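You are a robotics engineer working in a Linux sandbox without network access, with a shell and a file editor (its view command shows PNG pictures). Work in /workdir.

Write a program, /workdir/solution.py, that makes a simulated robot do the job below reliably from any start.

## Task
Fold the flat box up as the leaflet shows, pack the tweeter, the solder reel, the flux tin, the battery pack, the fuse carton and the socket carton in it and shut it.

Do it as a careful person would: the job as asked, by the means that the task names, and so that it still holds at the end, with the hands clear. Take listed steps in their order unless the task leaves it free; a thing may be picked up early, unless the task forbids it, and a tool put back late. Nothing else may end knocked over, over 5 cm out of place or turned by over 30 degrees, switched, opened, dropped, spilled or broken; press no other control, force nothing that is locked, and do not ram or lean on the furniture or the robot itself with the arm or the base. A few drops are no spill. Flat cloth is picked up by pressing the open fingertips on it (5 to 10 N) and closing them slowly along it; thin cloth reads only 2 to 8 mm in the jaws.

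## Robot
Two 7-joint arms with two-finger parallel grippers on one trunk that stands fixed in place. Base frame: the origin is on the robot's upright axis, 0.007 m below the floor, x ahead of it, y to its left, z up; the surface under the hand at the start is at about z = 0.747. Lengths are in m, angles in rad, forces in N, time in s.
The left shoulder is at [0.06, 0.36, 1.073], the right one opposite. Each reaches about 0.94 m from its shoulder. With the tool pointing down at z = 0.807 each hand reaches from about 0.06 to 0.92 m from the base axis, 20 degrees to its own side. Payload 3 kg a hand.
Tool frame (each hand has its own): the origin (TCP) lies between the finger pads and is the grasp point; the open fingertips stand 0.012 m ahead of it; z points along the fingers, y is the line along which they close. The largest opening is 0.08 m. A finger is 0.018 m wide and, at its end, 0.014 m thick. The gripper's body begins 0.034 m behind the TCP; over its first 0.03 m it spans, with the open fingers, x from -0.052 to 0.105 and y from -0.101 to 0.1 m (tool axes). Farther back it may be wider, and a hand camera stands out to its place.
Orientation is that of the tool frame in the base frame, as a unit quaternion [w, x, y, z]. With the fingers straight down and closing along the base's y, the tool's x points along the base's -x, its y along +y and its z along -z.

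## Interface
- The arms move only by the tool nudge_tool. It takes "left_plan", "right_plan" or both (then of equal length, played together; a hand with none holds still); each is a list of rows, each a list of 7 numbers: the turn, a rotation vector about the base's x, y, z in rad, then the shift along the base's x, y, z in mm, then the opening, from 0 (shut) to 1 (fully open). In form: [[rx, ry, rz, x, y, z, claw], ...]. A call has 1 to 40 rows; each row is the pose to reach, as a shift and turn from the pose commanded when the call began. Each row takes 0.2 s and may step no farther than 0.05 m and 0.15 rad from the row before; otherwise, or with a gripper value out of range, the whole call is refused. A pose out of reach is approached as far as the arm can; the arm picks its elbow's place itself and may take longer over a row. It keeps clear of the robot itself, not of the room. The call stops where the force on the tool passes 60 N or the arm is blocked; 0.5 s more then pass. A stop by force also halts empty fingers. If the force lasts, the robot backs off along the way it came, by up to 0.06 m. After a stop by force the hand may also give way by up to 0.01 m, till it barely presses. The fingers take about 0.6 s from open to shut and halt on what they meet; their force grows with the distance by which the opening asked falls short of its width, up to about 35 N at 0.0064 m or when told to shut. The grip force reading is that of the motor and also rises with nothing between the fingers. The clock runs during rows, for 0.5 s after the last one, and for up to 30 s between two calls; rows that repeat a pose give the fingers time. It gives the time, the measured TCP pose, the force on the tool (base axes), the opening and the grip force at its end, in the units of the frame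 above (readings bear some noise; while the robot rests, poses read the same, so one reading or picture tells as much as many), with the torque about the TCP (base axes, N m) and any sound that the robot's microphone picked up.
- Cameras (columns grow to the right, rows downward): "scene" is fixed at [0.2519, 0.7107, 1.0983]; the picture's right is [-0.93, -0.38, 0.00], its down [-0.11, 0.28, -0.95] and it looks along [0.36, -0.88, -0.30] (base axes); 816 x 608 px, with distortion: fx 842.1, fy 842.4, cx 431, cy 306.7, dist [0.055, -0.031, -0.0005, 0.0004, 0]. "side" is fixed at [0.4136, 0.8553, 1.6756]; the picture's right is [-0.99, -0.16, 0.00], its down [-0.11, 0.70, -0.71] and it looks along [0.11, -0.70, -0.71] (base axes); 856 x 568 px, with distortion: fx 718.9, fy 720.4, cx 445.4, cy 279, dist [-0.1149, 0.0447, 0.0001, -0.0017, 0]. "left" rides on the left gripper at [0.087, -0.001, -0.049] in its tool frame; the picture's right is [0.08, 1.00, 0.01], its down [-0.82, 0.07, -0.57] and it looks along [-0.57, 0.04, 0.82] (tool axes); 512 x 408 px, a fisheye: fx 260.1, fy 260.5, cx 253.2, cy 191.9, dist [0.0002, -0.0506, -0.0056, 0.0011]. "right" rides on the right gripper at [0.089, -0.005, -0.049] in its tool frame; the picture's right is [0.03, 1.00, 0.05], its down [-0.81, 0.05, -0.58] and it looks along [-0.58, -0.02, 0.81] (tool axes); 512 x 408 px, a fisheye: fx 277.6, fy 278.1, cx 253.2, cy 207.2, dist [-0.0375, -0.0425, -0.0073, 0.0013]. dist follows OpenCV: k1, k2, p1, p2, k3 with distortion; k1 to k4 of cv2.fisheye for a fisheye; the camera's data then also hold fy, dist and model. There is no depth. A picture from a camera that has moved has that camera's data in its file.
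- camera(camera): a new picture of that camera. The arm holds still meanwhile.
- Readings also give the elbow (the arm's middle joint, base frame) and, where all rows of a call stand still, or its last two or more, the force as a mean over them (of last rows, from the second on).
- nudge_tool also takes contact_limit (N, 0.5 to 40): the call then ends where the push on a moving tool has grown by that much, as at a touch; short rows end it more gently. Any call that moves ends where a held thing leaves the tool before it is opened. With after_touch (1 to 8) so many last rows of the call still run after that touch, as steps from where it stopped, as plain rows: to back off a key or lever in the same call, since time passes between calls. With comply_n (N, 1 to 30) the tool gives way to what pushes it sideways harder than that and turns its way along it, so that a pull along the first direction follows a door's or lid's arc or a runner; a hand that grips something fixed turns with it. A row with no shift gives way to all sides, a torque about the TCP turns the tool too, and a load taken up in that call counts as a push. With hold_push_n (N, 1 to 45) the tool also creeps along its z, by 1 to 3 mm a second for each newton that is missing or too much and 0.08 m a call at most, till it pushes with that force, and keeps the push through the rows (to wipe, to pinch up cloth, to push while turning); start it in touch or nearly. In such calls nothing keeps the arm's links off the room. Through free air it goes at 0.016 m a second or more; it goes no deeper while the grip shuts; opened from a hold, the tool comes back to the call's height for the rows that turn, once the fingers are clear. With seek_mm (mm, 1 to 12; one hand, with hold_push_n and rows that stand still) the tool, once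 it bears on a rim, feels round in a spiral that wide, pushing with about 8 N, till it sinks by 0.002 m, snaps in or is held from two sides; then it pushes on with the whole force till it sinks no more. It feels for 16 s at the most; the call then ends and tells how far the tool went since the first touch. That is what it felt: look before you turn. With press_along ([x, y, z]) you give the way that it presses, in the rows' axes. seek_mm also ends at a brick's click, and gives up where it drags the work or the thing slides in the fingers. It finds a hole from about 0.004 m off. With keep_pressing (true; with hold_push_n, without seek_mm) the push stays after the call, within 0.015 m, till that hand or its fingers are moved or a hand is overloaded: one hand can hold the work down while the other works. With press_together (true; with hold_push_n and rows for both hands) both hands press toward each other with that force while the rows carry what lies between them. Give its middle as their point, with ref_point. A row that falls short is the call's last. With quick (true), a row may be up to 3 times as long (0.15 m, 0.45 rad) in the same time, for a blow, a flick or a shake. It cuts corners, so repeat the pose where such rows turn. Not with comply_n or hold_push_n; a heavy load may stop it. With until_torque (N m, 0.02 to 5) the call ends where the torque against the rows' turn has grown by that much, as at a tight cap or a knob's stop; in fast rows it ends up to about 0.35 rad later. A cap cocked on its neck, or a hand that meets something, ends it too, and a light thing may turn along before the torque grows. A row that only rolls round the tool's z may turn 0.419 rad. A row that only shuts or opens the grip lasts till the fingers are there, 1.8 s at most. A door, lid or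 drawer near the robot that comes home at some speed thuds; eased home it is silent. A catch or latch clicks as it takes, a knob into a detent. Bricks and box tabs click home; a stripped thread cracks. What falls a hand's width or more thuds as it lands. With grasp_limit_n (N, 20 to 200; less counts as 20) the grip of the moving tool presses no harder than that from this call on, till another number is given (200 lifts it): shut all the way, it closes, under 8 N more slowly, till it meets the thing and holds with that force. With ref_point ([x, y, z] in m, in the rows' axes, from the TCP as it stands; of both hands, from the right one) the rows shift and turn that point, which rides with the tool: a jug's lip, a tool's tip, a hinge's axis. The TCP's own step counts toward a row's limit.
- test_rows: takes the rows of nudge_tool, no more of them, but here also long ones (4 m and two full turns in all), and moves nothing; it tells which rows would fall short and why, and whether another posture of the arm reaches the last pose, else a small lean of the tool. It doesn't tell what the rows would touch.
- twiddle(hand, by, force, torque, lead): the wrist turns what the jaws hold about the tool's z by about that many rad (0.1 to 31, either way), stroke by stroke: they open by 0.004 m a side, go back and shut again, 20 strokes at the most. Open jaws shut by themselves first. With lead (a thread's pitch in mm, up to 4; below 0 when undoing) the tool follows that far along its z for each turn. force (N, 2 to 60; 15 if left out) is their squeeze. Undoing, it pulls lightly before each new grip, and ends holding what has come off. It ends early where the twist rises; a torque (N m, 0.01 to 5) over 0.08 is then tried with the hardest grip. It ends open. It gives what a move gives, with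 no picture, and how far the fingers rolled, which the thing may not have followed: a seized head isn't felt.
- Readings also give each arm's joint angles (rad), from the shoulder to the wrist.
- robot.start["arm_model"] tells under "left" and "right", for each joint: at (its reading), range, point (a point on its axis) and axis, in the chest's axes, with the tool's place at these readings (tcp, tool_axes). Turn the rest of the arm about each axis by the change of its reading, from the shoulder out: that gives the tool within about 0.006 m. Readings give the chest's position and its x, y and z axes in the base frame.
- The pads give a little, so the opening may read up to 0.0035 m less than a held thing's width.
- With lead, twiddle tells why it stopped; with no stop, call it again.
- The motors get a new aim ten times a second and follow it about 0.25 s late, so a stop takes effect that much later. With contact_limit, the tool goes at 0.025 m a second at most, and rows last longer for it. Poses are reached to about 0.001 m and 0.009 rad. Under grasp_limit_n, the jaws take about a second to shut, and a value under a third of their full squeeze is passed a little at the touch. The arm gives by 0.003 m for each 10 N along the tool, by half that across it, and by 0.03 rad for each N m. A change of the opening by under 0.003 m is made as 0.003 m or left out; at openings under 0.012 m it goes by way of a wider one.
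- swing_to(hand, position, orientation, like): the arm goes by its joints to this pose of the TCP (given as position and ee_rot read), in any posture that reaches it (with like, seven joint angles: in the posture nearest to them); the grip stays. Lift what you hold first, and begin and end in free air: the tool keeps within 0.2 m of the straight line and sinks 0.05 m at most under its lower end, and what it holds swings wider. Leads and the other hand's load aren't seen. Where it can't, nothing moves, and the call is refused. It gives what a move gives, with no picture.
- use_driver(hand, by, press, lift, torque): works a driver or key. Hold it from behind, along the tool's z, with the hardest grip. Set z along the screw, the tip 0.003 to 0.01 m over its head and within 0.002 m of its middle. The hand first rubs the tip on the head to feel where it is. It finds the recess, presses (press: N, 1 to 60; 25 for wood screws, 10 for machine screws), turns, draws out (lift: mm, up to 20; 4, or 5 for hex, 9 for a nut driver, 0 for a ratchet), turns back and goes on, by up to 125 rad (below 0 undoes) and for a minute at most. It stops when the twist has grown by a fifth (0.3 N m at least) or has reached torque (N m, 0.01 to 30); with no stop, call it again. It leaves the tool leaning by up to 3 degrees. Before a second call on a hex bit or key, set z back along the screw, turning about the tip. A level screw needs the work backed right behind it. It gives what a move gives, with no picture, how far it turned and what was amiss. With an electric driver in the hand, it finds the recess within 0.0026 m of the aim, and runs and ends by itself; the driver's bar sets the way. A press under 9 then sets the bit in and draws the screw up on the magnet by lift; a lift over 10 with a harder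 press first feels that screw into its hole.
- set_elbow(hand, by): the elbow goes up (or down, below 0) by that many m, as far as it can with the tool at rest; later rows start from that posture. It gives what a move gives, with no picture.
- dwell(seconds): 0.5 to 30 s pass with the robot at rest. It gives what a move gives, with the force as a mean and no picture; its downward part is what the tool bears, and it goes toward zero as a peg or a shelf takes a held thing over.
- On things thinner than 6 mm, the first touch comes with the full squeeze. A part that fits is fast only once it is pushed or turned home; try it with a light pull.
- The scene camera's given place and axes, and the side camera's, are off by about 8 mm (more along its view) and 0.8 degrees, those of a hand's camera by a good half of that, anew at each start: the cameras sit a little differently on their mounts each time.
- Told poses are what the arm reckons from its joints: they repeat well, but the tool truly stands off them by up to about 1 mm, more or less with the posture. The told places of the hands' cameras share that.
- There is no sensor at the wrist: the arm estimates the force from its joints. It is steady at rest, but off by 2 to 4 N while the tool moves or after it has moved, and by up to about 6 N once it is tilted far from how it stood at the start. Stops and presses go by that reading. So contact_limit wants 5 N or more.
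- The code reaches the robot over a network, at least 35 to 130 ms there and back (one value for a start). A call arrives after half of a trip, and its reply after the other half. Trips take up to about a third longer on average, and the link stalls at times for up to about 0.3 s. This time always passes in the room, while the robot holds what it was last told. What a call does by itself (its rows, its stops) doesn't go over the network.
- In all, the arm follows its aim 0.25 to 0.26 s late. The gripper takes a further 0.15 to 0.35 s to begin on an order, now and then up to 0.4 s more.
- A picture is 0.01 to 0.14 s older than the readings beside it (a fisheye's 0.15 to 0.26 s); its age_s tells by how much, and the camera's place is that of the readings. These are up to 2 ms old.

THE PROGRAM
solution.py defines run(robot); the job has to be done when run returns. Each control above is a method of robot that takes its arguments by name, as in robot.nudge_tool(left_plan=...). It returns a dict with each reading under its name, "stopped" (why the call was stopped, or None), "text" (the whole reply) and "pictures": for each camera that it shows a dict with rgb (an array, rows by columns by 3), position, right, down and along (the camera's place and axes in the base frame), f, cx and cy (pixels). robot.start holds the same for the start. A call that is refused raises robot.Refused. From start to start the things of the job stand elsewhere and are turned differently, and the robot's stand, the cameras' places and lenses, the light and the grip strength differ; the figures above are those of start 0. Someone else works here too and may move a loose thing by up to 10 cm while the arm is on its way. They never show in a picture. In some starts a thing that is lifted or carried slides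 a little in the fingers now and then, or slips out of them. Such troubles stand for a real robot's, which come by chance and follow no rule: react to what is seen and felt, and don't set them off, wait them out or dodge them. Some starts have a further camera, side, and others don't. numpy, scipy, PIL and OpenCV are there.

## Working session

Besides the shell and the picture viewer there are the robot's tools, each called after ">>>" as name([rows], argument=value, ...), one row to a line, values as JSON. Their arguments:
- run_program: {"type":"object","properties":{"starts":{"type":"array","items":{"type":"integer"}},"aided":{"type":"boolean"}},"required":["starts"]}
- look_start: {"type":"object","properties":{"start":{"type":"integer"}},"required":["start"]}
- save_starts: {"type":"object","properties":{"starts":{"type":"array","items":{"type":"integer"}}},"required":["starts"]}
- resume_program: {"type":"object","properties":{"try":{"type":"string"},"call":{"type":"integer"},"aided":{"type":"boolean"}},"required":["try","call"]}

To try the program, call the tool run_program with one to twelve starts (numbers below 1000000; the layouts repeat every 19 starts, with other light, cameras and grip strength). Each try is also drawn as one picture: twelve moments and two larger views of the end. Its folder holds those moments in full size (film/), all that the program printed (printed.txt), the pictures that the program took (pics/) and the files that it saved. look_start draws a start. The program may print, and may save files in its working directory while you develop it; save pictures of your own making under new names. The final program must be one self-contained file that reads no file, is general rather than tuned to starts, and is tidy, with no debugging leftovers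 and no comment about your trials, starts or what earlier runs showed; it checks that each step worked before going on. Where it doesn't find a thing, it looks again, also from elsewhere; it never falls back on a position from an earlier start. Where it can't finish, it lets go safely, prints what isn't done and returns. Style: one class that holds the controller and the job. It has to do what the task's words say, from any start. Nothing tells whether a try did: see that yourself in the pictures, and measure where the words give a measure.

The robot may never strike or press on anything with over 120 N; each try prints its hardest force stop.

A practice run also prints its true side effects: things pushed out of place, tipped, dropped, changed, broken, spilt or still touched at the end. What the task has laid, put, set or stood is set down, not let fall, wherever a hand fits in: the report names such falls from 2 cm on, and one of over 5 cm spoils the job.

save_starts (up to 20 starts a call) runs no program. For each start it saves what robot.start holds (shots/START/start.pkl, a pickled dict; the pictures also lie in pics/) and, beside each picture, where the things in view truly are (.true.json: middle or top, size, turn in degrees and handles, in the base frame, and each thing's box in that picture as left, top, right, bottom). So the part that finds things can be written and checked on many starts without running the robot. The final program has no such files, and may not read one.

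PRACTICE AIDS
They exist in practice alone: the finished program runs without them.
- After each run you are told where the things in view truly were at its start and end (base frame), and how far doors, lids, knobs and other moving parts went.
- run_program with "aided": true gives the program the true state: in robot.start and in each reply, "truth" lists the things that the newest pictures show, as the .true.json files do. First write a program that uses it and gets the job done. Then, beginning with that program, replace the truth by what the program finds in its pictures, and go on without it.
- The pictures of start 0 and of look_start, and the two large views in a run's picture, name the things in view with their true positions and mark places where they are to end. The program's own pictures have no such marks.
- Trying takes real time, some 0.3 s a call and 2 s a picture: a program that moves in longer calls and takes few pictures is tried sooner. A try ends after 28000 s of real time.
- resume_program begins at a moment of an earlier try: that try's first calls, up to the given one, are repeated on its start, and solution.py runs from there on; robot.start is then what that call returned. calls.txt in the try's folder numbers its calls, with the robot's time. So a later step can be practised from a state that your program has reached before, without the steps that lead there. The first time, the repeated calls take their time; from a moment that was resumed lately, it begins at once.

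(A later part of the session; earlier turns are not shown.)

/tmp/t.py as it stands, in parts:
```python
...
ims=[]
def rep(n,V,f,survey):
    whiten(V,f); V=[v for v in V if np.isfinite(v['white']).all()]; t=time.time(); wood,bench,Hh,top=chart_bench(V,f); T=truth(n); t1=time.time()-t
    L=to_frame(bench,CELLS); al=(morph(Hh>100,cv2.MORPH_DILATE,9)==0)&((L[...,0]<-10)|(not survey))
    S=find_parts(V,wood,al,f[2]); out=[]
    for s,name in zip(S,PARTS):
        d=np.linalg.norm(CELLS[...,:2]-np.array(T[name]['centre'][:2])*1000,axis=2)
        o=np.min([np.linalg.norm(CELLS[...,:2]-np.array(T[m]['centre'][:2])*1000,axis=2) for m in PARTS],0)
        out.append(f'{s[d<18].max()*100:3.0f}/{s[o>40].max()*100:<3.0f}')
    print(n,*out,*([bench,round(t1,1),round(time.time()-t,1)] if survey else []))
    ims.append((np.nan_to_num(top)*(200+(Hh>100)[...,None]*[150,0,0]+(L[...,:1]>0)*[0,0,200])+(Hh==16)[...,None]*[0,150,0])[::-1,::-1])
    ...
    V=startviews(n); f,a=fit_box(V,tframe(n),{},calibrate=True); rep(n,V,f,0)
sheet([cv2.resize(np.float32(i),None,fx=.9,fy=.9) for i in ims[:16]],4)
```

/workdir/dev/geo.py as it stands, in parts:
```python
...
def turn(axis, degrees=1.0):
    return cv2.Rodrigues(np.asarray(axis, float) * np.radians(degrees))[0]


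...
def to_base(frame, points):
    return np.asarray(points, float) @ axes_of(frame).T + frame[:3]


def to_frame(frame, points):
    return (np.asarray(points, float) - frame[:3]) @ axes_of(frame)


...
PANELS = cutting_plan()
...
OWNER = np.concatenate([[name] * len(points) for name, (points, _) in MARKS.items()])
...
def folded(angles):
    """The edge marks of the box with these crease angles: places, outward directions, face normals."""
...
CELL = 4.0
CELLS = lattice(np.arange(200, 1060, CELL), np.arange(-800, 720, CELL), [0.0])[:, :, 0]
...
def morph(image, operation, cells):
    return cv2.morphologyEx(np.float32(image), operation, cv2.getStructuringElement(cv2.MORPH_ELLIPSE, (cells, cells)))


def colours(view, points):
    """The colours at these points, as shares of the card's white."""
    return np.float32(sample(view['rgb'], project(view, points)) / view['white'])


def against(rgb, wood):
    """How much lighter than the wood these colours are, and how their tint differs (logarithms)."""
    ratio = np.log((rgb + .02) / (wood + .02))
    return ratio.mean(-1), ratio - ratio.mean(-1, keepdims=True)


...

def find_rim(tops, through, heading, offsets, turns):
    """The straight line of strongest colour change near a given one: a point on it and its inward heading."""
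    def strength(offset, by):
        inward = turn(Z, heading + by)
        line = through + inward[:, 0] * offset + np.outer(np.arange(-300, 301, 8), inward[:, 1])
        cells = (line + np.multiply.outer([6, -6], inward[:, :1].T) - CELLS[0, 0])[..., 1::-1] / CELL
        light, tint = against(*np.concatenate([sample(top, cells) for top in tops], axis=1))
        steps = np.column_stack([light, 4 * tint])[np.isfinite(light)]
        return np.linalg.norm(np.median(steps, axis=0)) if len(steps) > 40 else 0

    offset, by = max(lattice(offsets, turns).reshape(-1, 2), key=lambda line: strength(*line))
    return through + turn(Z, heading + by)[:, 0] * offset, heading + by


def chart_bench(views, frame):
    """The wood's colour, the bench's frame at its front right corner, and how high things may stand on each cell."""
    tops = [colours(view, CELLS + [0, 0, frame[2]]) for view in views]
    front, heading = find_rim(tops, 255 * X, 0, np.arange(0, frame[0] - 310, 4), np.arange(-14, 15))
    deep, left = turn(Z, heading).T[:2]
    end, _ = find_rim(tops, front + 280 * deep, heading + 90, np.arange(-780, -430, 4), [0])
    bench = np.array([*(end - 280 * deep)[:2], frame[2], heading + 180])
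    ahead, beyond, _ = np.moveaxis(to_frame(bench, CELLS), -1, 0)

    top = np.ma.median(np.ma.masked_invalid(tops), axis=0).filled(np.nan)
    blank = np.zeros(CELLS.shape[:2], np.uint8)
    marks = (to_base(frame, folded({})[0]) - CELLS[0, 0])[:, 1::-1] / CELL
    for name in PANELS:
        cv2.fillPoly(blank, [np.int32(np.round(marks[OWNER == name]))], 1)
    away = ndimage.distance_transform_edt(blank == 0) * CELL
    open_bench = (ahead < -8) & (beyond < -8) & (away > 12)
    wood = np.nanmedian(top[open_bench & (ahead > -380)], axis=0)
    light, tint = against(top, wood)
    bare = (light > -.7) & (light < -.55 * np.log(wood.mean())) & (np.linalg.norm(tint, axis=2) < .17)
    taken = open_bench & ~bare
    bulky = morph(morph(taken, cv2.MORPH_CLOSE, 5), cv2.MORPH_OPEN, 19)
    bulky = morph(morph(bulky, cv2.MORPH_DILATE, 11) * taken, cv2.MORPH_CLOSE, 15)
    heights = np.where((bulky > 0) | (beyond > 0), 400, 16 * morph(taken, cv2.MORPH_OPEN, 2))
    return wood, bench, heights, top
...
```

View /workdir/dev/a.png

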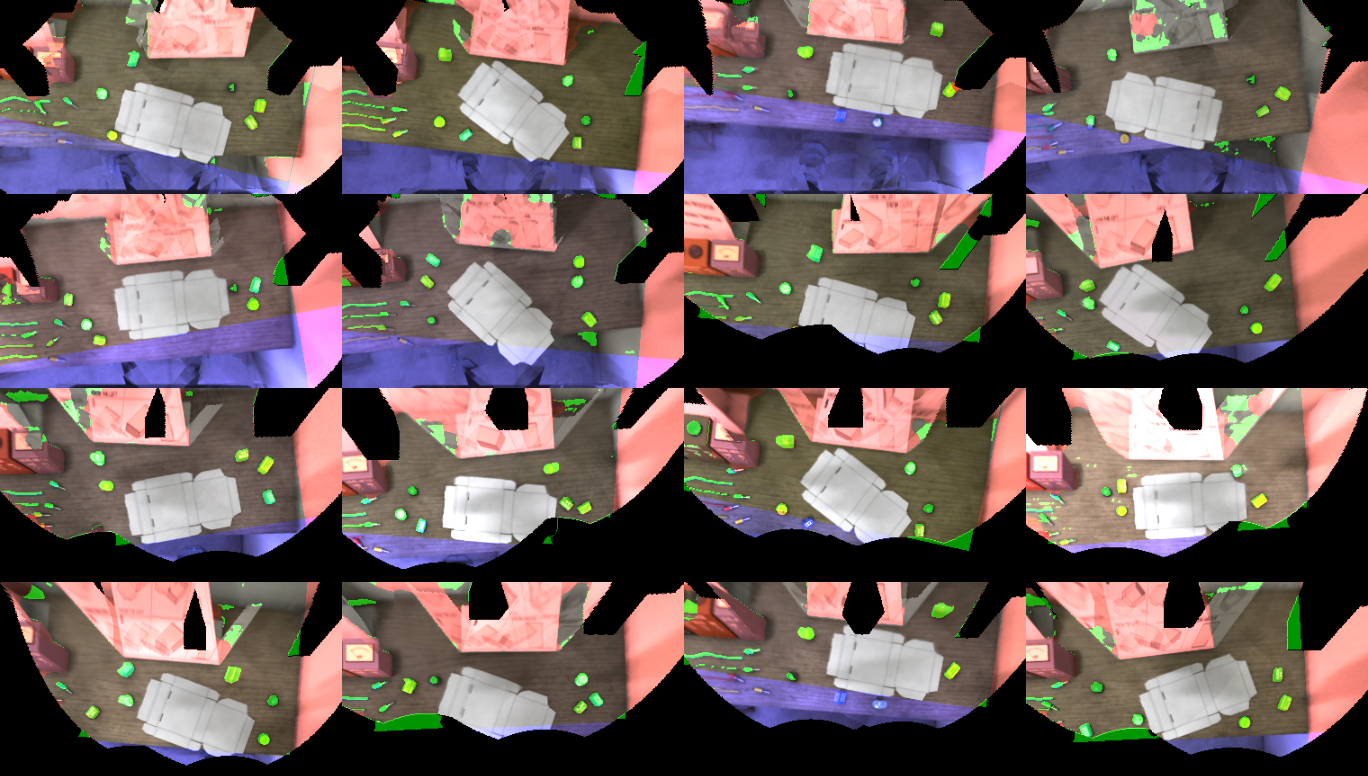

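```bash
cd /workdir; python - <<'EOF'
s=open('dev/geo.py').read()
a=s.index('def chart_bench')
s=s[:a]+'''def smooth_wood(top, where):
    """The colour that bare wood would have in each cell of this picture."""
    x, y, _ = np.moveaxis(CELLS / 1000, -1, 0)
    where = where & np.isfinite(top[..., 0])
    x, y = np.clip(x, x[where].min(), x[where].max()), np.clip(y, y[where].min(), y[where].max())
    terms, logs = np.stack([x ** 0, x, y, x * x, x * y, y * y], -1), np.log(top + .02)
    fit = np.median(logs[where], axis=0)
    for _ in range(4):
        error = np.linalg.norm(logs - fit, axis=2)
        near = where & (error <= np.percentile(error[where], 75))
        fit = terms @ np.linalg.lstsq(terms[near], logs[near], rcond=None)[0]
    return np.exp(fit) - .02


def chart_bench(views, frame):
    """The wood's colour, the bench's frame at its front right corner, and how high things may stand on each cell."""
    blank = np.zeros(CELLS.shape[:2], np.uint8)
    marks = (to_base(frame, folded({})[0]) - CELLS[0, 0])[:, 1::-1] / CELL
    for name in PANELS:
        cv2.fillPoly(blank, [np.int32(np.round(marks[OWNER == name]))], 1)
    blank = morph(blank, cv2.MORPH_DILATE, 7) > 0
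    tops = [np.where(blank[..., None], np.nan, colours(view, CELLS + [0, 0, frame[2]])) for view in views]

    front, heading = find_rim(tops, 255 * X, 0, np.arange(0, frame[0] - 310, 4), np.arange(-14, 15), 500)
    deep = turn(Z, heading)[:, 0]
    end, _ = find_rim(tops, front + 220 * deep, heading + 90, np.arange(-780, -430, 4), [0], 200)
    bench = np.array([*(end - 220 * deep)[:2], frame[2], heading + 180])
    ahead, beyond, _ = np.moveaxis(to_frame(bench, CELLS), -1, 0)

    open_bench = (ahead < -8) & (beyond < -8) & ~blank
    wood = np.nanmedian(np.array(tops)[:, open_bench & (ahead > -380)], axis=(0, 1))
    even = [top / smooth_wood(top, open_bench & (ahead > -400)) * wood for top in tops]
    top = np.ma.median(np.ma.masked_invalid(even), axis=0).filled(np.nan)
    light, tint = against(top, wood)
    taken = open_bench & (np.hypot(np.maximum(light / .3, -light / .7), np.linalg.norm(tint, axis=2) / .13) > 1)
    bulky = morph(morph(taken, cv2.MORPH_CLOSE, 3), cv2.MORPH_OPEN, 19)
    bulky = morph(morph(bulky, cv2.MORPH_DILATE, 11) * taken, cv2.MORPH_CLOSE, 15)
    heights = np.where((bulky > 0) | (beyond > 0), 400, 16 * ndimage.binary_opening(taken, np.ones((2, 2))))
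    return wood, bench, heights, top
DEBUG=True
'''
s=s.replace("def find_rim(tops, through, heading, offsets, turns):","def find_rim(tops, through, heading, offsets, turns, half):").replace("np.arange(-300, 301, 8)","np.arange(-half, half, 8)")
open('dev/geo.py','w').write(s)
s=open('/tmp/t.py').read()
s=s.replace("&((L[...,0]<-10)|(not survey))","&((L[...,0]<-10)|(not survey))&(CELLS[...,0]<950)&(abs(CELLS[...,1])<600)").replace("    print(n,*out,","    s=S[0]*(o>40); out.append(CELLS.reshape(-1,3)[s.argmax(),:2])\n    if survey or s.max()>.2: print(n,*out,").replace("ims[:16]","ims[:6]+ims[7::4]")
open('/tmp/t.py','w').write(s)
EOF
python /tmp/t.py
```

```text
0  36/15   35/8    58/2    45/15   33/2    58/4   [940. 392.] [ 361.4 -620.1  751.1  178. ] 0.4 0.8
4  43/10   21/1    56/2    73/5    21/7    35/6   [768. -28.] [ 301.8 -588.1  749.8  174. ] 0.5 0.9
8  38/10   30/1    41/6    33/15   23/6    51/9   [864. 144.] [ 426.7 -641.5  740.6  176. ] 0.6 1.0
13  39/15    6/8    47/1    26/20   20/3    35/5   [676. 488.] [ 468.7 -540.6  735.2  186. ] 0.5 0.8
16  42/14   19/1    52/1    50/10   16/3    31/6   [652. 440.] [ 374.3 -583.8  745.9  185. ] 0.4 0.8
18  24/15   20/1    47/2    45/7    28/8    45/5   [844. 532.] [ 465.5 -616.   741.7  185. ] 0.5 0.8
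1  30/22   25/1    51/3    50/2    22/4    41/10  [ 368. -196.]
3  40/24   28/3    51/3   111/30   25/4    39/5   [312. 180.]
6  44/26   37/1    33/2    40/7    20/5    34/7   [ 304. -108.]
8  40/35   30/2    47/5    60/21   19/13   64/16  [456. -40.]
9  44/22   29/9    36/1    15/15   16/3    35/6   [ 356. -312.]
13  39/31    6/10   46/2    37/18   29/5    55/10  [384. 124.]
14  47/36   19/1    51/3    47/8    23/3    42/9   [420.  72.]
15   0/21   17/1    51/2    55/5    31/2    51/3   [ 456. -424.]
19  42/31   36/14   47/6    72/44   24/4    49/12  [ 344. -252.]
38  31/27   34/7    22/2    65/16   19/3    41/6   [ 344. -232.]
57  32/27   24/9     0/2    47/12   16/2    34/6   [ 352. -100.]
101  42/22   32/1    38/2    62/5     0/10   41/14  [304. -88.]
202  39/24   21/1    80/7    27/5    28/7    68/7   [ 316. -184.]
404  33/23   18/1    43/2     0/4    25/2    43/5   [ 936. -148.]
1006  24/27   18/2    36/3    57/19   41/8    51/10  [ 432. -336.]
2007  36/39   25/1    20/5    50/3    19/2    56/5   [712. 596.]
500010  31/25   42/1    37/2    61/5     0/3    27/5   [ 264. -264.]
700012  36/24   32/1    67/3    75/6    26/2    46/6   [ 824. -128.]
800013  13/22   19/2     0/3    45/15   30/4    55/11  [ 884. -264.]
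```

View /workdir/dev/a.png

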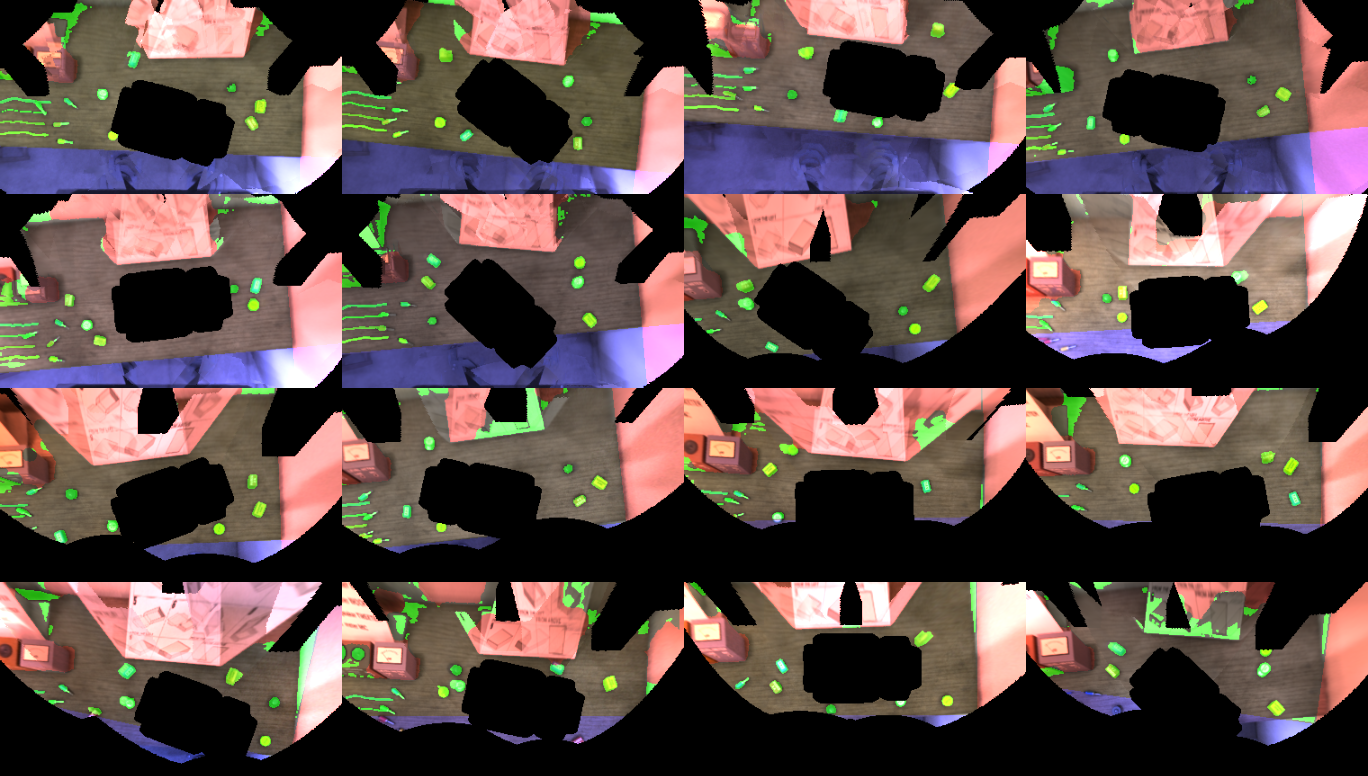

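```bash
cd /workdir; ls; ls dev
```

```text
dev
pics
runs
shots
solution.py
start0
__pycache__
a.png
b.png
cam.py
cfg.py
drift.py
geo.py
kin.py
lib.py
m_scene.png
meet.pkl
mont.py
p.sh
steps.py
summ.py
tv.py
```

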